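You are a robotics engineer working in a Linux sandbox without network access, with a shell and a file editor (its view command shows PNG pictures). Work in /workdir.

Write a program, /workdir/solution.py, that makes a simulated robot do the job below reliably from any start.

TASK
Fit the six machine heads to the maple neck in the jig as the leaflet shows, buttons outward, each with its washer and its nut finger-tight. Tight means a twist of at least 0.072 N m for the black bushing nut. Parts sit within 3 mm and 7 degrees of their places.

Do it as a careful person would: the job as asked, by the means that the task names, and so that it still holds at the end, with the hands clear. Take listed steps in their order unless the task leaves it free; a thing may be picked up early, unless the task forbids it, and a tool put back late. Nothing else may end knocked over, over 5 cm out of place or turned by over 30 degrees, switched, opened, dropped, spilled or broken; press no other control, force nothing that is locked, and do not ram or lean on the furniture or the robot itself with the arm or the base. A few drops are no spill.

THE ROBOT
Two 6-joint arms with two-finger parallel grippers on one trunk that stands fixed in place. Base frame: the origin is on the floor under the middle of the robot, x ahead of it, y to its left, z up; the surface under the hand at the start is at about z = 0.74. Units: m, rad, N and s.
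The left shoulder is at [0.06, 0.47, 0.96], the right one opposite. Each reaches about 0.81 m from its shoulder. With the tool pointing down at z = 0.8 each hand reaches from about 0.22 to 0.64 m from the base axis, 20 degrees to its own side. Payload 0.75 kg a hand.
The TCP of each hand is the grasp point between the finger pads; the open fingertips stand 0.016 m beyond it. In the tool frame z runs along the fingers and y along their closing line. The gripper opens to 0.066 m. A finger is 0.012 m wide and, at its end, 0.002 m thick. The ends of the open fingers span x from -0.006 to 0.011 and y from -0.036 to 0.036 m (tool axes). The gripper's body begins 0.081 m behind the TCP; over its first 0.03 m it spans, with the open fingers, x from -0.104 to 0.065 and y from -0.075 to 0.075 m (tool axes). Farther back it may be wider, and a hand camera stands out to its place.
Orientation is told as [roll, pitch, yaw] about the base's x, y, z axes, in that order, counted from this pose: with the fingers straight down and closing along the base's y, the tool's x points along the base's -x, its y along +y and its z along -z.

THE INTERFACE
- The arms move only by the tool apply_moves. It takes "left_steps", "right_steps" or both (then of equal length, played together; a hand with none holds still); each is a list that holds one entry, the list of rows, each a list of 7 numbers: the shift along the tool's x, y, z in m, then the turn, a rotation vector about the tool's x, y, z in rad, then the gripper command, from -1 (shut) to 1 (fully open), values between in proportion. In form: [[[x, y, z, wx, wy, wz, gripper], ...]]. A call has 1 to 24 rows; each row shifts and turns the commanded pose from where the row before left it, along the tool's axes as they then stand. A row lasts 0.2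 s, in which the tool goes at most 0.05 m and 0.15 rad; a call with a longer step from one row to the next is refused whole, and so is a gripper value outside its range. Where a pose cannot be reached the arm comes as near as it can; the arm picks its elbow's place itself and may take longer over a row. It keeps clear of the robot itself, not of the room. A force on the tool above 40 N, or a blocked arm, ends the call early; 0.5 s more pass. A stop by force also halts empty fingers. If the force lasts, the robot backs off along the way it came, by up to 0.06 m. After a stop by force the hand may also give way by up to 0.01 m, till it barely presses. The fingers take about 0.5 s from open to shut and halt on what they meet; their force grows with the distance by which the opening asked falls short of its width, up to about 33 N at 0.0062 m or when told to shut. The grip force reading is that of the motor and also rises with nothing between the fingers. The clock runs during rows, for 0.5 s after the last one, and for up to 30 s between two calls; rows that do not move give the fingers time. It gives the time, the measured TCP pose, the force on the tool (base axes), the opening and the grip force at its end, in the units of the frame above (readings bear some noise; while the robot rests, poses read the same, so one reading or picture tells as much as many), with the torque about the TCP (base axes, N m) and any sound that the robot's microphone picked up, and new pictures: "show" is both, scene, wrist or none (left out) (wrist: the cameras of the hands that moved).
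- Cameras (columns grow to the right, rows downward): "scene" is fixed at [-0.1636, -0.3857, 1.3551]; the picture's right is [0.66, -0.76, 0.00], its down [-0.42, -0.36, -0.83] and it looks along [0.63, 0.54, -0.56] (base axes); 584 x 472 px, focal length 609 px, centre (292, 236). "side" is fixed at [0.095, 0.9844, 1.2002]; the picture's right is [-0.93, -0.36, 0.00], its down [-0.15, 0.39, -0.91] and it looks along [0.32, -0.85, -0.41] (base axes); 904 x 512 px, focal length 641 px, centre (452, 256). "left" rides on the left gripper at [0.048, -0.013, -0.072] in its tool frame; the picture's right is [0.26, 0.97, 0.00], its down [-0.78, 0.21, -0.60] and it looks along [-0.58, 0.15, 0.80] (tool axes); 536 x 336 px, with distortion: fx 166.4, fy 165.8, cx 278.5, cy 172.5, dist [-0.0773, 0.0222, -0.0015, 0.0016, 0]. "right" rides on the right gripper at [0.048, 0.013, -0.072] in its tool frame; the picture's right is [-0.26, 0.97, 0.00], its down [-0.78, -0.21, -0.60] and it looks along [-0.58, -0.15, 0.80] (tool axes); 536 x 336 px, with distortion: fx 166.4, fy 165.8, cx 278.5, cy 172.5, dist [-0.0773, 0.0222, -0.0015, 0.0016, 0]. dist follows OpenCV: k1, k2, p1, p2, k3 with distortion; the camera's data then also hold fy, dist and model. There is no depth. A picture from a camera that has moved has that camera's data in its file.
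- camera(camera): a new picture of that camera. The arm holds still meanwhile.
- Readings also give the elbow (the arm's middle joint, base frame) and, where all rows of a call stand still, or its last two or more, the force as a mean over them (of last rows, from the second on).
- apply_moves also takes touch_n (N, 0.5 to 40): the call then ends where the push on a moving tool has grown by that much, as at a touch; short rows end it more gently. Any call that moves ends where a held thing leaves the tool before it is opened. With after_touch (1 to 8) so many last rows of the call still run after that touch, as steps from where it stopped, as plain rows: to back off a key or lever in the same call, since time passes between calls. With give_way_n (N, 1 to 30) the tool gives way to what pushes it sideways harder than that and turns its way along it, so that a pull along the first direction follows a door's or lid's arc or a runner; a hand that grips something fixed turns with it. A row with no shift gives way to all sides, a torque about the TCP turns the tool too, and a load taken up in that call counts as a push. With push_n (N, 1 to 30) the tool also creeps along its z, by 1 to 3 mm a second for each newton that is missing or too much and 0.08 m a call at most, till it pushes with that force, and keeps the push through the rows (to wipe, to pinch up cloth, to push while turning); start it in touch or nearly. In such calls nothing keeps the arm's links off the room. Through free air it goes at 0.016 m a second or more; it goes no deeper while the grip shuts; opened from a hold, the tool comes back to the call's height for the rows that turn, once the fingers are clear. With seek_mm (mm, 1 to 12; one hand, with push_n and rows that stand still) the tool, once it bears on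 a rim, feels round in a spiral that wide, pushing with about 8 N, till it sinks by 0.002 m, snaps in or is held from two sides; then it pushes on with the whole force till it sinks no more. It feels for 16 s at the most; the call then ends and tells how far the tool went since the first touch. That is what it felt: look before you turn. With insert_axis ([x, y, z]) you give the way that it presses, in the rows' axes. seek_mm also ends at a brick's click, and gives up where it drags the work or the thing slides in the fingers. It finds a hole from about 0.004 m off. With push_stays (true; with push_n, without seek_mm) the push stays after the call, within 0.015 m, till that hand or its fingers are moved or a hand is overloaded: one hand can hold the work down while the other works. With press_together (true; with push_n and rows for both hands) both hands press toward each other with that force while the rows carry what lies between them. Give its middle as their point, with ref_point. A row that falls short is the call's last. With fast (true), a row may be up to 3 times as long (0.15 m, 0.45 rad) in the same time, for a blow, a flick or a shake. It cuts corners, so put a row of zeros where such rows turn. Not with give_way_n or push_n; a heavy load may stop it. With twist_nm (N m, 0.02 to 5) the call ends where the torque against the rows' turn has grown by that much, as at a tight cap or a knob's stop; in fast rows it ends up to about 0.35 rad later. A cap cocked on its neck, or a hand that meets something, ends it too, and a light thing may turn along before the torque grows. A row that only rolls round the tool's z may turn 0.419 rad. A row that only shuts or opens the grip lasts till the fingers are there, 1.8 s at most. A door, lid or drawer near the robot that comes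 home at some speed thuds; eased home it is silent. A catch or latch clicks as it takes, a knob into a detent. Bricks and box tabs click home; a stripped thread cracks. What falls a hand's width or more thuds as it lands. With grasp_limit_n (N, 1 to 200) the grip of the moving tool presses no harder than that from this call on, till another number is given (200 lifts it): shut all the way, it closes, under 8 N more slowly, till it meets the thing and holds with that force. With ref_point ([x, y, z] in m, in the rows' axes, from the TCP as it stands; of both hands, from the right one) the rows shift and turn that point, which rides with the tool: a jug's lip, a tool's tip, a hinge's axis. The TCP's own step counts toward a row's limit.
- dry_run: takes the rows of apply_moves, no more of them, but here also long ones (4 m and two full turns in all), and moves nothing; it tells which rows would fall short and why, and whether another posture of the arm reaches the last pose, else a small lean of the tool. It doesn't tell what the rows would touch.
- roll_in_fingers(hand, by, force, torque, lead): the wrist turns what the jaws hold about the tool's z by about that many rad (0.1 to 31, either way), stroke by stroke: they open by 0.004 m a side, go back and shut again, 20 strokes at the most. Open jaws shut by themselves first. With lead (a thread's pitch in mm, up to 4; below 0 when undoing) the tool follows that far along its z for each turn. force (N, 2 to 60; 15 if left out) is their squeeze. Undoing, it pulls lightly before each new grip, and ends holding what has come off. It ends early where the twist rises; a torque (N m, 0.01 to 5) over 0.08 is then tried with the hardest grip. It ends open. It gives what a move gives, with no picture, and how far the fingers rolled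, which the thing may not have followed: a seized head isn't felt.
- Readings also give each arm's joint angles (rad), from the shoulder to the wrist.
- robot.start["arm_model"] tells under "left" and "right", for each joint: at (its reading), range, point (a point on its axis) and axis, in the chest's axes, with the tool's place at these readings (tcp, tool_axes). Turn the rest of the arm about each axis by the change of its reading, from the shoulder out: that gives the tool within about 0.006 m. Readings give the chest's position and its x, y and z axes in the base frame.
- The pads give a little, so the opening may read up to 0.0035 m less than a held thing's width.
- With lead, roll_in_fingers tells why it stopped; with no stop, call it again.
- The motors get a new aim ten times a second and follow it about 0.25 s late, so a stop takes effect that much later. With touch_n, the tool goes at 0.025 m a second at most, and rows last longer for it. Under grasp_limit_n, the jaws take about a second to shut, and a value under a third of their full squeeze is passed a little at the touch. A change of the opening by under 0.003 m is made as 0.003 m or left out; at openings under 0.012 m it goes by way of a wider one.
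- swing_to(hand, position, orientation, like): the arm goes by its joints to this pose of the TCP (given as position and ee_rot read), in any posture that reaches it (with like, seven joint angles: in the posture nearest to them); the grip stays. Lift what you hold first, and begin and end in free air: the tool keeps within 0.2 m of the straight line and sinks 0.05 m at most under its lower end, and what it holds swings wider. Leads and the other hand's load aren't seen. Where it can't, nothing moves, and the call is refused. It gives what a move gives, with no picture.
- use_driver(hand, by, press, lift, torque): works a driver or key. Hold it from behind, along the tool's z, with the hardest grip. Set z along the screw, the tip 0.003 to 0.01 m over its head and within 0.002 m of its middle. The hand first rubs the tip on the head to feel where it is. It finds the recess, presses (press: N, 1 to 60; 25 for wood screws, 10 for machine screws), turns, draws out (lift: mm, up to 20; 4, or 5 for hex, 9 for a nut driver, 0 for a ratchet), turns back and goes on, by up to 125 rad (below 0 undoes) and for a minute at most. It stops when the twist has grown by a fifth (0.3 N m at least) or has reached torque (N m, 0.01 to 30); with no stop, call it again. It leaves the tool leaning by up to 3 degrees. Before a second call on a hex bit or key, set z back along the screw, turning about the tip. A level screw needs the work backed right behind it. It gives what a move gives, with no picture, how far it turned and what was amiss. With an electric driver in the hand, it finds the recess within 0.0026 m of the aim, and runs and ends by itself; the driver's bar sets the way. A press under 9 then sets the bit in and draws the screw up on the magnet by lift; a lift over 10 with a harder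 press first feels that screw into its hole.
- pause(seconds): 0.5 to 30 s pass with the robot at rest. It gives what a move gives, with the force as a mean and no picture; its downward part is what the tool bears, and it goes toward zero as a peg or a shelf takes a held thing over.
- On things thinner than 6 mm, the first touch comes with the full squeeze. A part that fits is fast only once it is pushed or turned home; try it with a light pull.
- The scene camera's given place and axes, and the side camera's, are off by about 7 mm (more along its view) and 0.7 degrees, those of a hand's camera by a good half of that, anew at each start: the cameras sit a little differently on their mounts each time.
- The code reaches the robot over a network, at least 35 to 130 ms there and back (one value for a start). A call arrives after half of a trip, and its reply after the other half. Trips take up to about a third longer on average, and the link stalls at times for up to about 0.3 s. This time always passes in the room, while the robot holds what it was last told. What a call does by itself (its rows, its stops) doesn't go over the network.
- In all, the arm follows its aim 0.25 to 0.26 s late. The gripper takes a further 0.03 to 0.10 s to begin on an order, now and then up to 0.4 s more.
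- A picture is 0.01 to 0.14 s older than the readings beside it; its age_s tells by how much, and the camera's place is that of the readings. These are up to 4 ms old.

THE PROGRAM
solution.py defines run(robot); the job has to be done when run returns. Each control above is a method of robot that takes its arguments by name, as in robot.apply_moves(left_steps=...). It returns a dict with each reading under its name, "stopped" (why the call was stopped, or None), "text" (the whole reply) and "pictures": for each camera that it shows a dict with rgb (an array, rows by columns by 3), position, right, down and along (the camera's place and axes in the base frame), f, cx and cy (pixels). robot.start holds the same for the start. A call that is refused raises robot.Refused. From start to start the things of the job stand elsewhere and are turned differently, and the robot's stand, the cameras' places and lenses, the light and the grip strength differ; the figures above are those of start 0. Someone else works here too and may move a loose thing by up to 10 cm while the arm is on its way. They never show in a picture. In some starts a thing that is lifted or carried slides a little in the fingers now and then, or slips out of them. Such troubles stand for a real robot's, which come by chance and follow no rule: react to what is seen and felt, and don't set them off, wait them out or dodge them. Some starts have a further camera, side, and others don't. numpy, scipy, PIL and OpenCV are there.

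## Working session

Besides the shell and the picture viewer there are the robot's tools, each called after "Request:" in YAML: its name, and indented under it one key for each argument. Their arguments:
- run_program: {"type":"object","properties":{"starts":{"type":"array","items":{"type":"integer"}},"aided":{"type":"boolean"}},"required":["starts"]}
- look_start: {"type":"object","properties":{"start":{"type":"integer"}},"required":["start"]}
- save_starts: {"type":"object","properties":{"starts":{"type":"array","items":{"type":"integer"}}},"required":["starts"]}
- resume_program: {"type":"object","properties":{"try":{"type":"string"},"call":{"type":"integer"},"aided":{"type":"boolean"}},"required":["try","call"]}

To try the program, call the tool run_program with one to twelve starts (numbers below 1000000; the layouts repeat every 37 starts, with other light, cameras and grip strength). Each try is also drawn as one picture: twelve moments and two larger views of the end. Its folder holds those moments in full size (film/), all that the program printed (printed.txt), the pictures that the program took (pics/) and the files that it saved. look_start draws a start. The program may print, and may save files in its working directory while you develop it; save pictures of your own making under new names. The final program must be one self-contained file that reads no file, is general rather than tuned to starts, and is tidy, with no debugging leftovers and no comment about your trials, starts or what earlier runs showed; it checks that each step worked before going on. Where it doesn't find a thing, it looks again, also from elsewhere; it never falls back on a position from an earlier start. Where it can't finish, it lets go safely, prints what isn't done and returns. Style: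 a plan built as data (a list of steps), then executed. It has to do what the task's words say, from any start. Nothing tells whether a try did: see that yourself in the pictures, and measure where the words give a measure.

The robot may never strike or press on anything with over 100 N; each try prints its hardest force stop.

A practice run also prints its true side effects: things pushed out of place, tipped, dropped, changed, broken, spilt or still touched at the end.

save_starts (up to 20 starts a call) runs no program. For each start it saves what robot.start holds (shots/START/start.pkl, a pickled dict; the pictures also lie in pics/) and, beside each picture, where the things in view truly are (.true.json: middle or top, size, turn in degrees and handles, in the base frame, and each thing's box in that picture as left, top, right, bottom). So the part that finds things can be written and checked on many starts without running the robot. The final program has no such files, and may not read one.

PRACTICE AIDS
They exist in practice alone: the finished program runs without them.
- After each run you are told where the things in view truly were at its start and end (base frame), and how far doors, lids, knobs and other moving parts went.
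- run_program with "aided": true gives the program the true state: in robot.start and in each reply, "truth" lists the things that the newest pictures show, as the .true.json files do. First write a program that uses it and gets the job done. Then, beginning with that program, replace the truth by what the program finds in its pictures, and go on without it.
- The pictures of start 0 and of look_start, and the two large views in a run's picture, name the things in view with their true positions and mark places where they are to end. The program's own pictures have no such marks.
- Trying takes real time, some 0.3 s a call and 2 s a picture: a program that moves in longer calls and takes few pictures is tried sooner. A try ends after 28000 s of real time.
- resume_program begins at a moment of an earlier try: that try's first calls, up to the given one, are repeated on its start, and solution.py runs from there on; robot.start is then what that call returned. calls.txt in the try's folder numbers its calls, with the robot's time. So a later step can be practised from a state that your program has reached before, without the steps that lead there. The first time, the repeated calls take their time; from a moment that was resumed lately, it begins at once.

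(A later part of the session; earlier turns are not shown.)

```bash
cd /workdir; cat src/c_view.py src/d_parts.py
```

```text
# ------------------------------------------------------------------------------------------------ cameras

def finger_corners(width, side, length=0.025):
    """The corners of a finger's end piece, in the frame of the fingertips."""
    corners = []
    for back in (0.0, length):
        inner, outer = width / 2 + 0.095 * back, width / 2 + 1.65 * MM + 0.438 * back
        corners += [[x, side * y, -back] for y in (inner, outer) for x in (4.93 * MM + 0.203 * back, -4.93 * MM - 0.351 * back)]
    return np.array(corners)


def sample(image, pixels):
    if image.ndim == 3:
        return np.stack([sample(layer, pixels) for layer in np.moveaxis(image, -1, 0)], -1)
    return map_coordinates(image, [pixels[..., 1], pixels[..., 0]], order=1, cval=np.nan)


class View:
    """A picture from a hand's camera, with the pose from which it was taken."""

    def __init__(self, picture, arm):
        self.rgb = np.asarray(picture["rgb"])
        self.focal = np.array([picture["f"], picture.get("fy", picture["f"])])
        self.centre = np.array([picture["cx"], picture["cy"]]) - 0.5
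        self.dist = np.array(picture.get("dist", np.zeros(5)), float)
        self.arm, self.q, self.width = arm, arm.q.copy(), arm.width
        self.locate()

    def locate(self):
        self.pose = self.arm.camera_pose(self.q, self.arm.errors, self.arm.base)
        self.tips = self.arm.pose_at(self.q)

    def register(self):
        """Take the camera's pose from the plate, if it shows; gives the change of pose."""
        fit = fit_plate(self, self.pose, (4, 3, 2, 2))
        change = fit[0] @ inverse(self.pose) if fit else np.eye(4)
        self.pose, self.tips = change @ self.pose, change @ self.tips
        return change

    @property
    @functools.lru_cache(maxsize=6)
    def tones(self):
        """Channels in which black, white, bare metal and maple stand out from the bench; a mirror may have any colour."""
        colours = self.rgb + np.float32(12)
        red, green, blue = np.moveaxis(colours, -1, 0)
        return {"black": red + 2 * np.maximum(0, red - 1.12 * blue), "white": blue, "steel": blue / red, "maple": (red + green) / 2, "mirror": colours}

    def clear(self):
        """1 where the fingers are not in the way, else 0."""
        mask = np.ones(self.rgb.shape[:2], np.uint8)
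        for side in (-1, 1):
            shape = np.vstack([finger_corners(self.width, side, back) for back in (0.02, 0.045, 0.07)])
            cv2.fillConvexPoly(mask, cv2.convexHull(self.project(apply(self.tips, shape)).astype(np.int32)), 0)
        mask[int(0.8 * len(mask)):] = 0
        return cv2.erode(mask, np.ones((5, 5), np.uint8))

    def sees(self, points):
        ahead = (points - self.pose[:3, 3]) @ self.pose[:3, 2] > 0.02
        return ahead & (np.nan_to_num(sample(self.clear, self.project(points))) > 0.5)

    def project(self, points, pose=None):
        pose = self.pose if pose is None else pose
        local = (np.asarray(points, float) - pose[:3, 3]) @ pose[:3, :3]
        depth = np.maximum(local[..., 2], 1e-4)
        x, y = np.clip(local[..., 0] / depth, -9, 9), np.clip(local[..., 1] / depth, -9, 9)
        k1, k2, p1, p2, k3 = self.dist
        r2 = x * x + y * y
        scale = 1 + r2 * (k1 + r2 * (k2 + r2 * k3))
        bent = [x * scale + 2 * p1 * x * y + p2 * (r2 + 2 * x * x), y * scale + p1 * (r2 + 2 * y * y) + 2 * p2 * x * y]
        return np.clip(np.stack(bent, -1) * self.focal + self.centre, -5000, 5000)

    def from_above(self, image, xs, ys, height):
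        """`image` as it lies on a level plane; rows go with `xs` and columns with `ys`."""
        x, y = np.meshgrid(xs, ys, indexing="ij")
        pixels = self.project(np.stack([x, y, np.full_like(x, height)], -1)).astype(np.float32)
        return cv2.remap(image, pixels[..., 0], pixels[..., 1], cv2.INTER_LINEAR)

    def across(self, points, tangents, outward, pose=None):
        """Where edges of a model lie in the picture, and their outward normals there."""
        pixels = self.project(points, pose)
        way = self.project(points + 1e-4 * tangents, pose) - pixels
        normals = np.c_[way[:, 1], -way[:, 0]] / (np.linalg.norm(way, axis=1, keepdims=True) + 1e-12)
        return pixels, normals * np.sign(np.sum((self.project(points + 1e-4 * outward, pose) - pixels) * normals, 1))[:, None]


def edges(image, pixels, normals, span, sign=1):
    """Near each pixel, the steepest fall of `image` along its normal (`sign` -1: rise; 0: change of colour).

    Gives the places found, the values before and after them, and which of them are sound.
    """
    steps = np.arange(-span - 2, span + 2.01, 0.25)
    values = sample(image, pixels[:, None] + steps[None, :, None] * normals[:, None])
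    sound = np.isfinite(values).reshape(len(pixels), -1).all(1)
    values = np.nan_to_num(values)
    slope = gaussian_filter1d(values, 2.5, axis=1, order=1)
    fall = -sign * slope if sign else np.linalg.norm(slope, axis=-1)
    each, peak = np.arange(len(pixels)), fall[:, 8:-8].argmax(1) + 8
    before, top, after = fall[each, peak - 1], fall[each, peak], fall[each, peak + 1]
    offset = steps[peak] + 0.25 * np.clip(0.5 * (before - after) / np.minimum(before - 2 * top + after, -1e-9), -1, 1)
    sound &= (top >= before) & (top >= after) & (top > 0)
    return pixels + offset[:, None] * normals, values[each, peak - 7], values[each, peak + 7], sound


def refine(misses, start, prior, softness, rounds=3):
    """Robust Gauss-Newton. `prior` is (centre, spread) of the parameters; gives them and their information."""
    values, (centre, spread) = np.array(start, float), prior
    for _ in range(rounds):
        miss = misses(values)
        slopes = np.array([(misses(values + step) - miss) / 1e-6 for step in 1e-6 * np.eye(len(values))]).T
        weighted = slopes.T / (1 + (miss / softness) ** 2) / softness ** 2
        information = weighted @ slopes + np.diag(1 / np.square(spread))
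        values -= np.linalg.solve(information, weighted @ miss + (values - centre) / np.square(spread))
    return values, information


# ------------------------------------------------------------------------------- the plate and calibration

PLATE_SIZE, PLATE_TOP, POCKET_SIZE = np.array([0.090, 0.140]), 0.016, np.array([0.025, 0.021])
POCKETS = [np.array([x, y, 0.0]) for x in (0.024, -0.024) for y in (-0.042, 0.0, 0.042)]


def rectangle(centre, size, count, margin):
    """Points on the sides of a level rectangle, with their outward normals."""
    points, normals = [], []
    for axis, sign, share in itertools.product((0, 1), (-1, 1), np.linspace(-1, 1, count)):
        normal, offset = np.zeros(3), np.zeros(3)
        normal[axis], offset[1 - axis] = sign, share * (size[1 - axis] / 2 - margin)
        points.append(centre + offset + normal * size[axis] / 2)
        normals.append(normal)
    return np.array(points), np.array(normals)


def plate_edges():
    rim = rectangle(np.zeros(3), PLATE_SIZE, 24, 7 * MM)
    holes = [rectangle(pocket, POCKET_SIZE, 6, 3 * MM) for pocket in POCKETS]
    points = np.vstack([rim[0], *[hole[0] for hole in holes]]) + PLATE_TOP * UP
    return points, np.vstack([rim[1], *[-hole[1] for hole in holes]])


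def spot_plate(view, xs, ys):
    """Search the stretch of bench `xs` by `ys` for the plate; gives the match's score and the plate's frame."""
    step = xs[1] - xs[0]
    flat = view.from_above(view.tones["white"] / np.percentile(view.tones["white"], 99.5), xs, ys, PLATE_TOP)
    flat = np.maximum(flat, 0.3).astype(np.float32) + np.indices(flat.shape).sum(0).astype(np.float32) % 2 * 0.02
    rows, columns = int(0.056 / step), int(0.08 / step)
    grid = np.stack(np.meshgrid(np.arange(-rows, rows + 1), np.arange(-columns, columns + 1), indexing="ij"), -1) * step
    best = (0.0, None)
    for yaw, scale in itertools.product(np.arange(-12, 13, 4) * DEG, (0.93, 1.0, 1.07)):
        local = grid @ rot_z(yaw)[:2, :2] / scale
        white = (np.abs(local) < PLATE_SIZE / 2).all(-1)
        for pocket in POCKETS:
            white &= ~(np.abs(local - pocket[:2]) < POCKET_SIZE / 2).all(-1)
        pattern = cv2.GaussianBlur(white.astype(np.float32), (0, 0), 2 * MM / step)
        _, score, _, (j, i) = cv2.minMaxLoc(cv2.matchTemplate(flat, pattern, cv2.TM_CCOEFF_NORMED))
        if score > best[0]:
            best = (score, frame([xs[i + rows], ys[j + columns], 0], rot_z(yaw)))
    return best


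def fit_plate(view, pose, spans=(6, 4, 3, 2, 2)):
    """The camera's pose from the plate's edges, with its information matrix; None if too few edges fit."""
    points, outward = plate_edges()
    for span in spans:
        pixels, normals = view.across(points, np.cross(outward, UP), outward, pose)
        found, inside, outside, sound = edges(view.tones["white"] - 12, pixels, normals, span)
        white = np.percentile(inside, 80)
        sound &= (inside > 0.7 * white) & (outside < 0.7 * inside) & (outside > 0.15 * white)
        if sound.sum() < 50:
            return None

        def misses(x):
            return np.sum((view.project(points[sound], pose @ twist(x)) - found[sound]) * normals[sound], 1) + x[6]

        spread = np.r_[[0.02] * 3, [0.01 * (7 - span)] * 3, 0.3]
        change, information = refine(misses, np.zeros(7), (np.zeros(7), spread), span / 5)
        agreeing = np.sum(np.abs(misses(change)) < 0.4)
        pose = pose @ twist(change)
    if agreeing < max(50, 0.7 * sound.sum()):
        return None
    return pose, np.linalg.inv(np.linalg.inv(information)[:6, :6] + np.diag(np.r_[[0.15 * MM] * 3, [1e-3] * 3] ** 2))


def fit_fingers(views):
    """The camera's place on the hand, from the outline of the fingers, with its information matrix."""
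    arm = views[0].arm
    mount, values = inverse(TCP_TO_TIPS) @ arm.mount, np.r_[arm.errors[6:12], 0]
    for span in (4, 3, 2, 2):
        pose, outlines = mount @ twist(values), []
        for view, side in itertools.product(views, (-1, 1)):
            corners = finger_corners(view.width, side)
            hull = cv2.convexHull(view.project(corners, pose).astype(np.float32), returnPoints=False).ravel()
            for i, j in zip(hull, np.roll(hull, -1)):
                if min(i, j) < 4:
                    points = np.linspace(corners[i], corners[j], 14)[1:-1]
                    tangents = np.tile(unit(corners[j] - corners[i]), (12, 1))
                    pixels, normals = view.across(points, tangents, points - corners.mean(0), pose)
                    found, inside, outside, sound = edges(view.rgb.max(2).astype(np.float32), pixels, normals, span, -1)
                    sound &= (inside < 85) & (outside - inside > 45)
                    outlines.append((points[sound], found[sound], normals[sound]))
        points, found, normals = map(np.vstack, zip(*outlines))

        def misses(x):
            return np.sum((views[0].project(points, mount @ twist(x)) - found) * normals, 1) + x[6]

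        values, information = refine(misses, values, (np.zeros(7), np.r_[[0.01] * 3, [0.02] * 3, 0.1]), span / 5)
    spread = np.linalg.inv(information)[:6, :6] + np.diag(np.r_[[0.15 * MM] * 3, [2e-3] * 3] ** 2)
    return values[:6], np.linalg.inv(spread)


ERROR_SPREAD = np.r_[[0.015] * 3, [0.04] * 3, [6 * MM] * 3, [0.008] * 3, [0.7 * MM] * 3, [0.006, 0.006, 0.001]]


def calibrate(arms, sightings, mounts):
    """Fit the jig's place and both arms' errors to the `sightings` of the plate and the `mounts` seen."""
    roots = [np.linalg.cholesky(information).T for _, _, information in sightings]

    def unpack(x):
        return inverse(frame(x[:3], rot_z(x[3]))), {arm: x[4 + 18 * i:22 + 18 * i] for i, arm in enumerate(arms)}

    def misses(x):
        base, errors = unpack(x)
        parts = [root @ untwist(inverse(pose) @ view.arm.camera_pose(view.q, errors[view.arm], base))
                 for root, (view, pose, _) in zip(roots, sightings)]
        parts += [np.linalg.cholesky(information).T @ (errors[arm][6:12] - mount) for arm, (mount, information) in mounts.items()]
        return np.concatenate([*parts, *[errors[arm] / ERROR_SPREAD for arm in arms], [(x[2] - BENCH_Z) / (2 * MM)]])

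    jig = inverse(arms[0].base)
    start = np.concatenate([jig[:3, 3], [heading_of(jig[:, 0])], *[arm.errors for arm in arms]])
    for softness in (30.0, 3.0):
        start, _ = refine(misses, start, (start, np.ones(len(start))), softness)
    base, errors = unpack(start)
    for arm in arms:
        arm.base, arm.errors = base, errors[arm]



# ------------------------------------------------------------------------------------------ the small parts

Piece = namedtuple("Piece", "corners tone hole", defaults=(None, False))
Kind = namedtuple("Kind", "name pieces period radius height")
SIGN = {"black": -1, "white": 1, "steel": 1, "maple": 1, "mirror": 0}


def prism(outline, *heights):
    return np.array([[x, y, z] for z in heights for x, y in outline]) * MM


def ring(radius, count=16):
    return [radius * along(angle)[:2] for angle in np.arange(count) * 2 * np.pi / count]


def rounded(x0, x1, half, radius):
    return [[(x0 + x1) / 2 + np.sign(x) * ((x1 - x0) / 2 - radius) + x, np.sign(y) * (half - radius) + y]
            for x, y in np.array(ring(radius, 12)) @ rot_z(15 * DEG)[:2, :2]]


def head_pieces(sunk=0.4, metal="steel"):
    return [Piece(prism(rounded(-10, 14, 10, 2.5), sunk, 11.8), "black"),
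            Piece(prism(rounded(26.6, 42, 10.7, 7), 7.5, 9.9), "white"),
            Piece(prism([[14, -2], [14, 2], [27, -2], [27, 2]], 6.7, 10.7)),
            Piece(prism(ring(4.5), 12, 35.5), metal),
            Piece(prism(ring(3.0), 35.5, 46.5))]


BUTTON = np.array([34.3, 0, 8.7]) * MM
HEAD = Kind("machine head", head_pieces(), 2 * np.pi, 17 * MM, 47 * MM)
HEAD_ON_PLATE, HEAD_IN_POCKET = (HEAD._replace(pieces=head_pieces(sunk, None)) for sunk in (0.4, 3.9))
EMPTY_POCKET = Kind("pocket", [Piece(prism([[x, y] for x in (-10.5, 14.5) for y in (-10.5, 10.5)], 4), "black")], np.pi, 16 * MM, 0.0)
WASHER = Kind("washer", [Piece(prism(ring(8.7, 30), 1.8), "mirror"), Piece(prism(ring(4.9, 20), 1.8), "mirror", True)], 0, 9 * MM, 2 * MM)
NUT = Kind("nut", [Piece(prism(ring(8.08, 6), 0, 7), "black")], np.pi / 3, 8.1 * MM, 7 * MM)
HINT_HEIGHTS = {HEAD.name: 8 * MM, WASHER.name: 1 * MM, NUT.name: 3.5 * MM}
RAIL_TOP, WASHER_SEAT = 8 * MM, 38 * MM
FLOORS = (0.0, RAIL_TOP, PLATE_TOP, WASHER_SEAT)


@dataclass(eq=False)
class Part:
    """A part's frame has its origin on its axis and underside; a head's x points to its button."""
    kind: Kind
    pose: np.ndarray
    quality: float = 0.0
    floor: float = 0.0              # the height of what it lies on

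    @property
    def place(self):
        return self.pose[:3, 3]

    @property
    def yaw(self):
        return heading_of(self.pose[:, 0])

    @property
    def leans(self):
        return self.pose[2, 2] < np.cos(15 * DEG)


def outlines(view, pieces, pose, hidden_by=()):
    """For each piece with a tone: the points of its visible silhouette, their pixels and the normals there."""
    corners = [apply(pose, piece.corners) for piece in pieces] + list(hidden_by)
    flat = [view.project(points) for points in corners]
    hulls = [cv2.convexHull(pixels.astype(np.float32), returnPoints=False).ravel() for pixels in flat]
    covers = [pixels[hull].astype(np.float32) for pixels, hull in zip(flat, hulls)]
    hollow = [piece.hole for piece in pieces] + [False] * len(hidden_by)
    for index, piece in enumerate(pieces):
        if piece.tone is None:
            continue
        hull = hulls[index]
        sides = flat[index][np.roll(hull, -1)] - flat[index][hull]
        ends = np.r_[0, np.cumsum(np.linalg.norm(sides, axis=1) + 1e-9)]
        spots = np.linspace(0, ends[-1], int(np.clip(ends[-1] / 2, 12, 60)), endpoint=False)
        side = np.searchsorted(ends, spots, "right") - 1
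        share = ((spots - ends[side]) / np.diff(ends)[side])[:, None]
        points = piece.corners[hull][side] * (1 - share) + piece.corners[np.roll(hull, -1)][side] * share
        normals = unit(np.c_[sides[side, 1], -sides[side, 0]] + 1e-12) * (-1 if piece.hole else 1)
        pixels, shown = view.project(apply(pose, points)), view.sees(apply(pose, points))
        for other, cover in enumerate(covers):
            if other != index and not hollow[other] and not (piece.hole and other < len(pieces)):
                shown &= np.array([cv2.pointPolygonTest(cover, pixel, True) for pixel in pixels.tolist()]) < -1.5
        if shown.any():
            yield piece.tone, points[shown], pixels[shown], normals[shown]


def contrast(tone, inside, outside):
    if not SIGN[tone]:
        return np.nan_to_num(np.linalg.norm((inside - outside) / (inside + outside + 1e-9), axis=-1))
    return np.nan_to_num(SIGN[tone] * (inside - outside) / (inside + outside + 1e-9))


def seek(view, part, radius, yaws=(0.0,), hidden_by=()):
    """Slide and turn the part's silhouette over the picture; gives the best contrast and the pose for it."""
    steps = np.arange(-radius, radius + 1e-9, max(MM, radius / 12))
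    shifts = np.array([[x, y, 0] for x in steps for y in steps if np.hypot(x, y) <= radius + 1e-9])
    slides = (view.project(part.place + shifts) - view.project(part.place))[:, None]
    best = (-1.0, part.pose)
    for yaw in yaws:
        pose, scores = frame(part.place, rot_z(yaw) @ part.pose[:3, :3]), []
        for tone, _, pixels, normals in outlines(view, part.kind.pieces, pose, hidden_by):
            inside, outside = (sample(view.tones[tone], pixels + way * normals + slides) for way in (-1.3, 1.8))
            scores.append(np.tanh(contrast(tone, inside, outside) / 0.2))
        if scores:
            score = np.hstack(scores).sum(1) / max(12, sum(each.shape[1] for each in scores))
            best = max(best, (score.max(), shifted(pose, shifts[score.argmax()])), key=lambda each: each[0])
    return best


ON_BENCH = np.r_[5 * MM, 5 * MM, 0.5 * MM, 0.002, 0.002, 0.2]
SURE = 0.75                 # the share of a silhouette that has to fit


def fit_part(views, part, spread, spans=(3, 2, 1.5, 1), hidden_by=(), axes=np.eye(3), trace=outlines):
    """The part's pose from its silhouettes. `spread` is the doubt of each shift and turn along `axes`."""
    def posed(x):
        return frame(part.place + axes @ x[:3], rot(axes @ x[3:6]) @ part.pose[:3, :3])

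    values, spread = np.zeros(6 + len(SIGN)), np.r_[spread, [0.25] * len(SIGN)]
    for span in spans:
        marks, expected = [], 0
        for view in views:
            for tone, points, pixels, normals in trace(view, part.kind.pieces, posed(values), hidden_by):
                found, inside, outside, sound = edges(view.tones[tone], pixels, normals, span, SIGN[tone])
                sound &= contrast(tone, inside, outside) > 0.07
                marks.append((view, points[sound], found[sound], normals[sound], 6 + list(SIGN).index(tone)))
                expected += len(points)
        if sum(len(mark[1]) for mark in marks) < 8:
            return Part(part.kind, part.pose, 0.0, part.floor)

        def misses(x):
            pose = posed(x)
            return np.concatenate([np.sum((view.project(apply(pose, points)) - found) * normals, 1) + x[bias]
                                   for view, points, found, normals, bias in marks])

        values, _ = refine(misses, values, (0 * values, spread), max(0.5, span / 3), rounds=2)
    return Part(part.kind, posed(values), np.sum(np.abs(misses(values)) < 0.7) / max(expected, 14), part.floor)


def hints(view, xs, ys, keen):
    """Spots in the stretch of bench `xs` by `ys` that look like a nut, a washer or a head's button."""
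    step, ys = xs[1] - xs[0], ys[np.abs(ys - view.pose[1, 3]) < 0.28]
    if len(ys) < 20:
        return
    grid = np.stack(np.meshgrid(xs, ys, [0.0], indexing="ij"), -1)[:, :, 0]
    rays = grid - view.pose[:3, 3]
    usable = (view.from_above(view.clear, xs, ys, 0.0) > 0) & (unit(rays)[..., 2] < -0.55) & (np.linalg.norm(rays, axis=-1) < 0.33)
    usable = cv2.erode((usable & (rays @ view.pose[:3, 2] > 0.02)).astype(np.uint8), np.ones((17, 17), np.uint8))

    def around(tone, height, radius):
        flat = cv2.GaussianBlur(view.from_above(view.tones[tone], xs, ys, height * MM), (0, 0), 0.7 * MM / step)
        return np.array([np.roll(flat, np.round(offset * MM / step).astype(int), (0, 1)) for offset in ring(radius, 12)])

    def standing_out(tone, inside, outside):
        return np.sort(contrast(tone, inside, outside), 0)[slice(4, 10) if keen else slice(2, 7)].mean(0)

    metal, surround = around("steel", 1, 7), around("steel", 4, 13)
    wood = np.median(surround, 0) < 0.87
    colourless = contrast("steel", around("steel", 8, 4.5).mean(0), np.median(surround, 0)) > 0.06
    for kind, least, score in [(NUT, 0.2, standing_out("black", around("black", 3.5, 5.5), around("black", 3.5, 13))),
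                               (WASHER, 0.06, standing_out("steel", metal, np.maximum(surround, around("steel", 1, 1)))),
                               (HEAD, 0.18, standing_out("white", around("white", 8, 4.5), around("white", 8, 15)) * colourless)]:
        score = score * usable * wood
        for i, j in np.argwhere((score > least) & (score == cv2.dilate(score, np.ones((13, 13), np.uint8)))):
            yield score[i, j], kind, np.array([xs[i], ys[j], 0.0])


def good_views(views, place, count=3):
    """The views that have `place` close by, from above and clear of the fingers."""
    def merit(view):
        ray = view.pose[:3, 3] - place
        return ray[2] / (ray @ ray)
    around = place + prism(ring(11, 6), 4)
    return sorted((view for view in views if view.sees(around).all() and merit(view) > 1.6), key=merit, reverse=True)[:count]


def sight_line(view, point, height):
    """The places, one on each level that parts may lie on, over which the line of sight to `point` passes at `height`."""
    ray = view.pose[:3, 3] - point
    return [point + ray * (floor + height - point[2]) / ray[2] - height * UP for floor in FLOORS]


def confirm(views, part, spread):
    """Fit the part to all views; its quality is that in the two views that show it best, each allowed its own small error."""
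    part = fit_part(views, part, spread)
    qualities = sorted(fit_part([view], part, np.r_[[MM] * 3, [0.02] * 3], (2, 1.5, 1)).quality for view in views)
    return Part(part.kind, part.pose, np.mean(qualities[-2:]), part.floor)


def best_of(guesses, spread, radius):
    """The best fit from the most promising `guesses`, each of which is a part with the views that show it."""
    sought = sorted(((*seek(views[0], part, radius), views, part) for views, part in guesses), key=lambda each: -each[0])
    parts = [confirm(views, Part(part.kind, pose, floor=part.floor), spread) for score, pose, views, part in sought[:1 + len(guesses) // 12] if score > 0.3]
    return max(parts, key=lambda part: part.quality, default=Part(WASHER, np.eye(4)))


def identify(views, kind, place):
    """The part of this kind, standing upright, that best explains the hint at `place`."""
    if kind is HEAD:
        guesses = [frame(place - rot_z(yaw) @ (BUTTON * [1, 0, 0]), rot_z(yaw)) for yaw in np.arange(0, 360, 10) * DEG]
    else:
        guesses = [frame(place, rot_z(yaw)) for yaw in ((0.0, 0.35, 0.7) if kind is NUT else (0.0,))]
    return best_of([(views, Part(kind, pose, floor=place[2])) for pose in guesses], ON_BENCH * [1, 1, 3, 1, 1, 1], 4 * MM)


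def leaning_washer(views, place):
    """The washer that best fits near `place` with its rim on the ground and its back against something."""
    def facing(pose):
        return [view for view in views if unit(view.pose[:3, 3] - place) @ pose[:3, 2] > 0.45]

    poses = [frame(place + 8.7 * MM * np.sin(angle) * UP, rot(angle * along(way))) for angle in np.radians([20, 35, 50, 65]) for way in np.arange(12) * np.pi / 6]
    guesses = [(facing(pose)[:3], Part(WASHER, pose, floor=place[2])) for pose in poses if len(facing(pose)) > 1]
    part = best_of(guesses, np.r_[4 * MM, 4 * MM, 1.5 * MM, 0.2, 0.2, 0.01], 6 * MM)
    grounded = abs(apply(part.pose, WASHER.pieces[0].corners * [1, 1, 0])[:, 2].min() - place[2]) < 2.5 * MM
    return part if grounded and len(facing(part.pose)) > 1 else Part(WASHER, part.pose)


def find_parts(views, xs, ys, ground, keen):
    """All heads, washers and nuts that the views show in the stretch of bench `xs` by `ys`; a `keen` search follows fainter hints."""
    def untried(what, place, count=3):
        fresh = not any(what == other and np.linalg.norm(place - known) < 6 * MM for other, known in tried)
        tried.extend([(what, place)] * fresh)
        return good_views(views, place, count) if fresh else []

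    tried, parts = [], []
    found = sorted(((*hint, view) for view in views for hint in hints(view, xs, ys, keen)), key=lambda hint: -hint[0])
    for _, kind, spot, view in found:
        for place in sight_line(view, spot + HINT_HEIGHTS[kind.name] * UP, HINT_HEIGHTS[kind.name]):
            if ground.bears(place) and (seen_by := untried(kind.name, place)):
                parts.append(identify(seen_by, kind, place))
    for _, kind, spot, view in found:
        for place in sight_line(view, spot + MM * UP, 6 * MM) if kind is WASHER else []:
            taken = any(part.quality > 0.9 and covers(part, place) for part in parts)
            if ground.props(place) and not taken and (seen_by := untried("leaning", place, 6)):
                parts.append(leaning_washer(seen_by, place))
    return distinct(part for part in parts if part.quality > SURE)


def covers(part, place):
    spots = [(part.place, 0.8 * part.kind.radius)] + [(apply(part.pose, BUTTON), 8 * MM)] * (part.kind is HEAD)
    return any(np.hypot(*(place - spot)[:2]) < radius + 4 * MM for spot, radius in spots)


def distinct(parts):
    """The best of each group of sightings that lay claim to the same place."""
    kept = []
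    for part in sorted(parts, key=lambda part: (part.kind is not HEAD, 0.05 * part.leans - part.quality)):
        if not any(covers(other, part.place) or other.kind is part.kind is HEAD and covers(other, apply(part.pose, BUTTON)) for other in kept):
            kept.append(part)
    return kept
```

```bash
cd /workdir; cat src/d_partsneck.py src/e_cell.py src/f_plan.py
```

```text
# ------------------------------------------------------------------------------------------------ the neck

HEADSTOCK = np.array([[-21.5, 103], [-24, 82], [-37, 62], [-36.5, -70], [-12, -92], [36.5, -78], [37, 62], [24, 82], [21.5, 103]])
FRETBOARD = np.array([[-27.5, 570], [-21, 106], [21, 106], [27.5, 570]])
DOTS = np.array([[0, 753 - 648 * 1.0297 / 2 ** (fret / 12)] for fret in (3, 5, 7, 9, 15, 17, 19)])
HOLES = np.array([[x, y] for x in (22, -22) for y in (-42, 0, 42)])
HEADSTOCK_TOP, FRETBOARD_TOP = 14 * MM, 26 * MM
NECK = Kind("neck", [Piece(prism(HEADSTOCK[2:7], 0, 14)), Piece(prism(HEADSTOCK[[0, 1, 2, 6, 7, 8]], 0, 14))]
            + [Piece(prism([[x, y + more] for x in (-27, 27) for more in (0, 47.2)], 0, 28)) for y in np.arange(99, 560, 47.2)], 2 * np.pi, 0.33, 28 * MM)


def border(corners, spacing):
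    """Points along a polygon that runs counter-clockwise, with their outward normals."""
    points, normals = [], []
    for a, b in zip(corners, corners[1:]):
        count = max(1, int(np.linalg.norm(b - a) / spacing))
        points += [a + (b - a) * share for share in (np.arange(count) + 0.5) / count]
        normals += [unit(np.array([b[1] - a[1], a[0] - b[0], 0]))] * count
    return prism(points, 0), np.array(normals)


@functools.cache
def neck_edges():
    def circles(centres, radius, way):
        points = prism([centre + offset for centre in centres for offset in ring(radius, 12)], 0)
        return points, np.tile(prism(ring(way / MM, 12), 0), (len(centres), 1))

    return [("maple", HEADSTOCK_TOP, HEADSTOCK_TOP, *circles(HOLES, 5.0, -1)),
            ("white", FRETBOARD_TOP, FRETBOARD_TOP, *circles(DOTS, 3.0, 1)),
            ("mirror", HEADSTOCK_TOP, HEADSTOCK_TOP, *border(HEADSTOCK[1:8], 6)),
            ("black", FRETBOARD_TOP, FRETBOARD_TOP - 6 * MM, *border(FRETBOARD[[2, 3, 0, 1]], 9))]


def neck_outlines(view, _, pose, hidden_by=(), reach=1.0):
    """Like `outlines`, up to `reach` along the neck. On the posts, its holes and the fretboard's sides do not show."""
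    threaded = np.hypot(*pose[:2, 3]) < 0.02 and pose[2, 3] + HEADSTOCK_TOP < POST_TOP + 2 * MM
    for tone, top, bottom, points, outward in neck_edges()[slice(1, 3) if threaded else slice(4)]:
        outward, rays = outward @ pose[:3, :3].T, view.pose[:3, 3] - apply(pose, points)
        points = points + np.where(np.sum(outward * rays, 1) > 0, bottom, top)[:, None] * UP
        shown = view.sees(apply(pose, points)) & (points[:, 1] < reach) & (rays[:, 2] / np.sum(rays ** 2, 1) > 1.6)
        if shown.any():
            yield tone, points[shown], *view.across(apply(pose, points[shown]), np.cross(outward[shown], pose[:3, 2]), outward[shown])


def headstock_pattern(local):
    """How bright the headstock, its holes and the fretboard's start look at these places."""
    x, y = local[..., 0] / MM, local[..., 1] / MM + 20
    near, far = (np.interp(y, *HEADSTOCK[side].T[::-1]) for side in (slice(4, None, -1), slice(4, None)))
    holes = np.min([np.hypot(x - a, y - b) for a, b in HOLES], 0) < 5
    return np.where((x > near) & (x < far) & (y < 105), np.where(holes, -0.5, 1.0), 0.0) - ((np.abs(x) < 22) & (y >= 105))


def spot_neck(views, xs, ys):
    """Search the stretch of bench `xs` by `ys` for the headstock; gives the best match's score and the neck's pose."""
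    step, best = xs[1] - xs[0], (0.0, None)
    rows, columns = int(0.06 / step), int(0.125 / step)
    grid = np.stack(np.meshgrid(np.arange(-rows, rows + 1), np.arange(-columns, columns + 1), indexing="ij"), -1) * step
    flats = [np.where(view.from_above(view.clear, xs, ys, HEADSTOCK_TOP), np.log(view.from_above(view.tones["maple"], xs, ys, HEADSTOCK_TOP) + 1), np.nan)
             for view in views]
    flats = [np.nan_to_num(flat, nan=np.nanmedian(flat)).astype(np.float32) for flat in flats if np.isfinite(flat).mean() > 0.1]
    for yaw in np.arange(-30, 31, 3) * DEG:
        pattern = cv2.GaussianBlur(headstock_pattern(grid @ rot_z(yaw)[:2, :2]).astype(np.float32), (0, 0), 1.5 * MM / step)
        for flat in flats:
            _, score, _, (j, i) = cv2.minMaxLoc(cv2.matchTemplate(flat + np.indices(flat.shape).sum(0).astype(np.float32) % 2 * 0.05, pattern, cv2.TM_CCOEFF_NORMED))
            if score > best[0]:
                best = (score, frame([xs[i + rows], ys[j + columns], 0], rot_z(yaw)) @ frame([0, -20 * MM, 0]))
    return best


def fit_neck(views, pose, spread):
    """The neck's pose from its edges, working outward from the headstock."""
    for reach, spans in ((0.15, (4, 3)), (0.3, (4, 3)), (1.0, (4, 3, 2, 1.5))):
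        neck = fit_part(views, Part(NECK, pose), spread, spans, axes=pose[:3, :3], trace=functools.partial(neck_outlines, reach=reach))
        pose = neck.pose
    return neck


NECK_TIP, NECK_BALANCE, NECK_WEIGHT = -0.092, 0.265, 6.3


def lying(point, toward, at=0.0):
    """The neck's pose with its underside running from `point`, which lies `at` along it, toward `toward`."""
    length = unit(np.subtract(toward, point))
    width = unit(np.cross(length, UP))
    return frame(point - at * length, np.array([width, length, np.cross(width, length)]).T)
# ---------------------------------------------------------------------------------------------- the cell

TRAVEL_HEIGHT, HOVER = 0.115, 0.03


class Cell:
    """Both arms, calibrated against the jig, and their ways across the bench."""

    def __init__(self, robot):
        self.robot = robot
        self.arms = [Arm(robot, "left"), Arm(robot, "right")]
        self.sightings, self.mounts, self.parked = [], {}, set()
        self.views = []

    def other(self, arm):
        return self.arms[1 - self.arms.index(arm)]

    def nearer(self, place):
        return min(self.arms, key=lambda arm: np.linalg.norm(place - arm.root))

    def park(self, arm):
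        if arm not in self.parked:
            self.travel(arm, frame(arm.root * [1, 1, 0] + [0.3, -0.1 * np.sign(arm.shoulder[1]), 0.26], hand_axes(0.0)), yields=False)
            self.parked.add(arm)

    def rise(self, arm, height):
        """Straight up, drawing in toward the shoulder where the arm's reach asks for it."""
        pose = arm.pose
        if pose[2, 3] < height - 5 * MM:
            first = shifted(pose, min(HOVER, height - pose[2, 3]) * UP)
            arm.move(self.within_reach(arm, first, 0.02), self.within_reach(arm, shifted(pose, (height - pose[2, 3]) * UP)), stride=0.02)

    @staticmethod
    def within_reach(arm, pose, slack=-0.02):
        inward = unit((arm.root - pose[:3, 3]) * [1, 1, 0])
        for way in np.arange(0, 0.1, MM):
            if arm.solve(shifted(pose, way * inward), slack) is not None:
                return shifted(pose, way * inward)
        return pose

    def travel(self, arm, goal, height=TRAVEL_HEIGHT, yields=True, **options):
        """Up, across by the joints and down to `goal`; the other arm makes room first."""
        if yields:
            self.park(self.other(arm))
        self.parked.discard(arm)
        self.rise(arm, height)
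        above = self.within_reach(arm, shifted(goal, max(0.0, height - goal[2, 3]) * UP))
        path = arm.arc(arm.joints_for(above), height - 5 * MM)
        if goal[2, 3] < height:
            path += path[-1:] + arm.line([goal], 0.02, start=path[-1])
        if arm.follow(path, **options):
            raise Setback(f"the {arm.side} arm was stopped on its way: {arm.reply['stopped']}")

    def vantage(self, arm, target, distance, swing=0.0, tilt=0.0, aside=0.0):
        """A reachable pose from which the camera has `target` clear of the fingers."""
        sight = unit(np.array([-0.2, aside, 1.0]))
        heading = heading_of(target - arm.root)
        options = itertools.product(np.arange(tilt, 49 * DEG, 3 * DEG), (1.0, 0.75, 0.5, 0.25, 0.0), np.arange(0, 0.2, 0.015))
        for lean, share, back in sorted(options, key=lambda o: o[0] + abs(swing) * (1 - o[1]) + 8 * o[2]):
            axes = hand_axes(heading + swing * share, lean)
            camera = target - axes @ sight * (distance + back)
            pose = frame(camera - axes @ (arm.mount[:3, 3] - TCP_TO_TIPS[:3, 3]), axes)
            pose[2, 3] = max(pose[2, 3], 0.075)
            if arm.solve(pose) is not None:
                return pose
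        raise Setback(f"the {arm.side} camera cannot look at {np.round(target, 3)}")

    def snap(self, arm, pose, **options):
        self.travel(arm, pose, rest=3, look=True, **options)
        return arm.seen()

    def find_jig(self):
        """Look over the bench until the plate is seen, and move the frame's origin under it."""
        for (x, tilt), (arm, y) in itertools.product([(0.36, 8), (0.44, 22), (0.3, 0)], zip(self.arms[::-1], (-0.12, 0.12))):
            view = self.snap(arm, frame([x, y, 0.25], hand_axes(0.0, tilt * DEG)))
            score, plate = spot_plate(view, np.arange(0.25, 0.8, 2 * MM), np.arange(-0.4, 0.4, 2 * MM))
            if score > 0.75 and fit_plate(view, inverse(plate) @ view.pose):
                for each in self.arms:
                    each.base = inverse(plate) @ each.base
                return
        raise Setback("the jig's plate is not in sight")

    def sight_plate(self, view, doubt):
        """Add the view to the calibration if it shows the plate within `doubt` of where it is expected."""
        score, plate = spot_plate(view, np.arange(-0.06 - doubt, 0.06 + doubt, 2 * MM), np.arange(-0.084 - doubt, 0.084 + doubt, 2 * MM))
        fit = fit_plate(view, inverse(plate) @ view.pose) if score > 0.6 else None
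        if fit:
            self.sightings.append((view, *fit))
        return bool(fit)

    def calibrate(self):
        looks = [(0.26, 0, 10, 0.0, 66), (0.22, 70, 5, 0.0, 40), (0.27, 35, 35, -0.2, 20), (0.20, 0, 0, 0.15, 66),
                 (0.24, -35, 35, 0.2, 30), (0.22, -75, 5, 0.0, 50), (0.30, -50, 20, -0.2, 14), (0.20, 10, 42, 0.0, 66)]
        self.sightings, self.views = [], []
        for arm in self.arms[::-1]:
            views = []
            for distance, swing, tilt, aside, opening in looks:
                arm.opening = opening * MM
                views.append(self.snap(arm, self.vantage(arm, PLATE_TOP * UP, distance, swing * DEG, tilt * DEG, aside), height=0.075))
            if sum(self.sight_plate(view, 0.03) for view in views) < 5:
                raise Setback(f"the {arm.side} camera does not make out the plate")
            self.mounts[arm] = fit_fingers(views)
            self.views += views
        calibrate(self.arms, self.sightings, self.mounts)
        for view in self.views:
            view.locate()

    def look_at(self, place, distance=0.21, swing=0.0, arm=None):
        arm = arm or self.nearer(place)
        arm.opening = FULL_OPENING
        return self.snap(arm, self.vantage(arm, np.asarray(place, float), distance, swing), height=0.1)



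# ------------------------------------------------------------------------------------------ choosing grips

def slab(x0, x1, y0, y1, top):
    return np.array([[x, y, top] for x in (x0, x1) for y in (y0, y1)])


BOARD_TOP, POCKET_FLOOR, REST_TOP, REST_FRONT, REST_BACK = 8 * MM, 12 * MM, 24 * MM, 0.515, 0.56
NUT_SEAT, THREAD_START, ROUND_POST, POST_TOP = 40 * MM, 46.2 * MM, 53.5 * MM, 59 * MM
FIXTURES = [slab(-0.043, 0.043, 0.07, 0.572, BOARD_TOP),       # the jig's board,
            slab(-0.051, 0.051, -0.077, 0.077, PLATE_TOP),     # its pocket plate
            slab(-0.041, 0.041, REST_FRONT, REST_BACK, REST_TOP),          # and its heel rest
            slab(-0.17, -0.16, -0.108, 0.186, RAIL_TOP),        # the rail along the bench's front
            slab(-0.25, 0.3, 0.695, 0.84, 0.04)]               # the parts of another job


class Ground:
    """How high things stand on the bench, widened by a narrow, a fair and a wide margin."""
    STEP, CORNER, SHAPE = 1.5 * MM, np.array([-0.5, -0.45]), (580, 880)
    MARGINS, PRICES = (1.5 * MM, 4.5 * MM, 9 * MM), (np.inf, 2.5, 0.6)

    def __init__(self, blocks):
        heights = np.zeros(self.SHAPE, np.float32)
        for block in sorted(blocks, key=lambda block: block[:, 2].max()):
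            cv2.fillConvexPoly(heights, cv2.convexHull(self.cells(block)[:, ::-1].copy()), float(block[:, 2].max()))
        sizes = [2 * round(margin / self.STEP) + 1 for margin in self.MARGINS]
        self.levels = [heights] + [cv2.dilate(heights, cv2.getStructuringElement(cv2.MORPH_ELLIPSE, (size, size))) for size in sizes]

    def cells(self, points):
        return np.clip(np.round((points[:, :2] - self.CORNER) / self.STEP), 0, np.array(self.SHAPE) - 1).astype(np.int32)

    def top(self, points, widened=0):
        return self.levels[widened][tuple(self.cells(np.atleast_2d(points)).T)]

    def bears(self, place):
        """Tells whether a part may lie flat at `place`."""
        return self.top(place + prism(ring(3, 6), 0)).min() - MM < place[2] < self.top(place, 1)[0] + MM

    def props(self, place):
        """Tells whether there is a step at `place` that a part may lean on."""
        around = self.top(place + prism(ring(11), 0))
        return (np.abs(around - place[2]) < MM).any() and self.top(place, 3)[0] > place[2] + 3 * MM

    def crowding(self, points, floor=0.0):
        """The price of having the hand's `points` near things that stand out above `floor`."""
        cells = tuple(self.cells(points).T)
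        for level, margin, price in zip(self.levels[1:], self.MARGINS, self.PRICES):
            if (level[cells] > np.maximum(floor + MM, points[:, 2] - min(0.6 * margin, 2.5 * MM))).any():
                return price
        return 0.0


@functools.cache
def hand_points(*openings):
    """Points on the fingers, the gripper's face and the camera, in the frame of the fingertips."""
    points = [[x, y, -0.093] for x in np.linspace(-0.107, 0.063, 18) for y in np.linspace(-0.076, 0.076, 16)]
    points += [[0.055, y, -0.084] for y in np.linspace(-0.035, 0.035, 8)]
    for opening, side, back in itertools.product(openings, (-1, 1), np.array([0, 3, 7, 12, 18, 25, 33, 42, 52, 64, 78]) * MM):
        a, b, c, d = finger_corners(opening, side, back)[4:]
        count = 3 + int(back / 0.012)
        points += [*np.linspace(a, b, count), *np.linspace(c, d, count), *np.linspace(a, c, count)[1:-1], *np.linspace(b, d, count)[1:-1]]
    return np.array(points)


Grip = namedtuple("Grip", "opening width force lowest")
GRIPS = {HEAD.name: Grip(24 * MM, 7.8 * MM, 200, 15.5 * MM), WASHER.name: Grip(27 * MM, 16.2 * MM, 12, 0.0), NUT.name: Grip(25 * MM, 13.3 * MM, 20, 0.0)}
HEADINGS, TILTS = np.arange(0, 360, 7.5) * DEG, np.arange(0, 49, 6) * DEG
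TIP_HALF = 4.93 * MM


def grip_pose(kind, place, heading, tilt):
    """The fingertips' pose for taking a part that stands at `place`. Flat parts are taken with the tips' low corners."""
    back = TIP_HALF * {HEAD.name: 0.0, NUT.name: min(1.0, tilt / (40 * DEG)), WASHER.name: min(0.75, tilt / (24 * DEG))}[kind.name]
    lift = GRIPS[kind.name].lowest + TIP_HALF * np.sin(tilt)
    return frame(place + lift * UP + back * np.cos(tilt) * along(heading), hand_axes(heading, tilt))


def strain(arm, pose):
    """How badly the arm is placed for fine work at `pose`."""
    q = arm.solve(pose)
    if q is None or arm.solve(shifted(pose, HOVER * UP)) is None:
        return np.inf
    return 5 * max(0.0, 0.7 - q[2]) + 8 * max(0.0, q[1] - 1.08) + 3 * max(0.0, 0.5 - q[4]) + 0.1 * abs(q[5]) + 0.1 * abs(q[3]) + 4 * max(0.0, abs(q[5]) - 2.7)


def grip_costs(arm, kind, place, ground):
    """The cost of each tilt (rows) and heading (columns) of the hand at a part that stands at `place`."""
    grip, costs = GRIPS[kind.name], np.full((len(TILTS), len(HEADINGS)), np.inf)
    if np.hypot(*(place - arm.root)[:2]) < 0.79:
        points = hand_points(grip.opening, grip.width)
        for (i, tilt), (j, heading) in itertools.product(enumerate(TILTS), enumerate(HEADINGS)):
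            pose = grip_pose(kind, place, heading, tilt)
            cost = strain(arm, pose)
            if cost < np.inf:
                costs[i, j] = cost + ground.crowding(apply(pose, points), place[2]) + 2.0 * tilt ** 2 + 0.5 * tilt
    return costs


def foothold(part):
    """The place at which the part is taken: a leaning washer is taken on its low side, clear of its prop."""
    aside = 6 * MM * along(heading_of(part.pose[:, 2])) * (part.leans and part.kind is WASHER)
    return np.r_[(part.place + aside)[:2], part.floor]


def taking_costs(arm, part, ground):
    """Like `grip_costs`; at a flat part both fingertips have to find something to stand on."""
    place, costs = foothold(part), grip_costs(arm, part.kind, foothold(part), ground)
    if part.kind is not HEAD:
        sideways = np.array([along(heading + np.pi / 2) for heading in HEADINGS]) * GRIPS[part.kind.name].opening / 2
        costs[:, np.minimum(ground.top(place + sideways, 1), ground.top(place - sideways, 1)) < part.floor - MM] += 6.0
        costs += (part.leans or part.floor > 0) * 3.0 * TILTS[:, None] + part.leans * 8.0 * np.abs(np.sin(HEADINGS - heading_of(part.pose[:, 2])))
    return costs


Carry = namedtuple("Carry", "cost arm part tilt heading turn target")
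Carry.__doc__ = "Take `part` with `arm` at this `tilt` and `heading`, `turn` the hand about the vertical and put the part at the place `target`."


def best_carry(arm, part, taking, target, leaving):
    """Join the costs of `taking` the part and of `leaving` it at the pose `target`; only a head has to keep to its yaw."""
    if part.kind is NUT:
        taking = np.where(np.abs(wrap(HEADINGS - part.yaw, NUT.period)) <= HEADINGS[1] / 2 + 1e-9, taking, np.inf)
    if part.kind is HEAD:
        turn = heading_of(target[:, 0]) - part.yaw
        leaving = np.roll(leaving, -int(round(turn / HEADINGS[1])), axis=1)
        costs = taking + np.maximum(leaving, (np.roll(leaving, 1, axis=1) + np.roll(leaving, -1, axis=1)) / 2)
    else:
        costs = taking + leaving.min(1, keepdims=True)
    i, j = np.unravel_index(costs.argmin(), costs.shape)
    if part.kind is not HEAD:
        turn = HEADINGS[leaving[i].argmin()] - HEADINGS[j]
    return Carry(costs[i, j], arm, part, TILTS[i], HEADINGS[j], turn, target[:3, 3])


def stroke_costs(costs, steps):
    """From the `costs` of single poses, those of clockwise strokes over so many `steps`, by the heading at which they start."""
    return np.max([np.roll(costs, step, axis=1) for step in range(steps + 1)], axis=0)


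def cheapest(options):
    return min(options, key=lambda option: option[0])


def neck_hold(spot, pitch, roll):
    """The fingertips' pose on the neck, in its frame: leaning by `pitch` toward the headstock and by `roll` across."""
    height = max(9 * MM, 1.5 * MM + 32 * MM * np.sin(roll) + TIP_HALF * np.sin(pitch))
    return frame([(19 * MM - height) * np.tan(roll), spot, height], rot_y(-roll) @ hand_axes(-np.pi / 2, pitch))


def best_hold(arm, ground, spots, pitches, course):
    """The hold that suits all of the neck's `course`: (pose, where along the neck it is propped, whether it rises)."""
    def cost(spot, pitch, roll):
        hold, total = neck_hold(spot, pitch, roll), 0.5 * pitch + 6 * roll ** 2 + roll
        for pose, prop, rises in course:
            tips = pose @ hold
            q = arm.solve(tips)
            if q is None:
                return np.inf
            torque = 15 * wrist_reach(q) + borne(spot, prop) * np.hypot(*(tips[:3, 3] - arm.root)[:2])
            total += (min(strain(arm, tips), 6) + min(ground.crowding(apply(tips, hand_points(0.05))), 30)) / len(course)
            total += 2 * max(0.0, torque - (10.6 if rises else 11.6)) ** 2
        return total

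    options = itertools.product(spots, pitches * DEG, np.arange(0, 25, 3) * DEG)
    price, choice = min((cost(*option), option) for option in options)
    if price == np.inf:
        raise Setback("the neck is out of reach")
    log('hold', round(price, 2), choice[0], round(choice[1] / DEG), round(choice[2] / DEG))
    return neck_hold(*choice)


def borne(spot, prop):
    """The part of the neck's weight that a hand at `spot` bears while the neck is propped at `prop`."""
    return NECK_WEIGHT * (NECK_BALANCE - prop) / (spot - prop)


NECK_SHIFT, HEEL_LANE, OVER_POSTS = 0.12, 0.095, 0.076


def heel_course(neck):
    """The neck's way while its heel is drawn along the jig and laid on the rest; the headstock trails on the bench."""
    length = 0.6
    tip = apply(neck, [0, NECK_TIP, 0]) * [1, 1, 0]
    heel, end = apply(neck, [0, NECK_TIP + length, 0]) * [1, 1, 0], NECK_SHIFT + NECK_TIP + length - 0.012
    beside = max(heel[1], end - 0.035)
    course = [(neck, NECK_TIP, False)]
    for goal in np.array([[min(heel[0], HEEL_LANE + 0.02), heel[1], 0.008], [HEEL_LANE, beside, 0.010], [HEEL_LANE, beside, 0.048],
                          [-0.018, end, 0.048], [-0.018, end, 0.027]]):
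        for point in np.linspace(heel, goal, 12):
            tip = (point - length * unit(point - tip)) * [1, 1, 0]
        course.append((lying(tip, goal, NECK_TIP), NECK_TIP, goal[2] > 0.04))
        heel = goal
    return course


def headstock_course(neck):
    """The neck's way from beside the plate to over the posts, while its heel slides on the rest."""
    x, y, z = neck[:3, 3]
    prop = apply(neck, [0, (REST_BACK - y) / neck[1, 1], 0]) * [1, 1, 0] + REST_TOP * UP
    out = max(x, 0.094)
    return [(neck, REST_FRONT - y, False), (lying([out, y, z + 2 * MM], prop + 2 * MM * UP), REST_FRONT - y, False),
            (lying([out, y, OVER_POSTS], prop), REST_BACK - y, True), (lying([0, y, OVER_POSTS], prop), REST_BACK - y, True),
            (lying([0, 0, OVER_POSTS], [0, REST_BACK, REST_TOP]), REST_BACK, False)]
```

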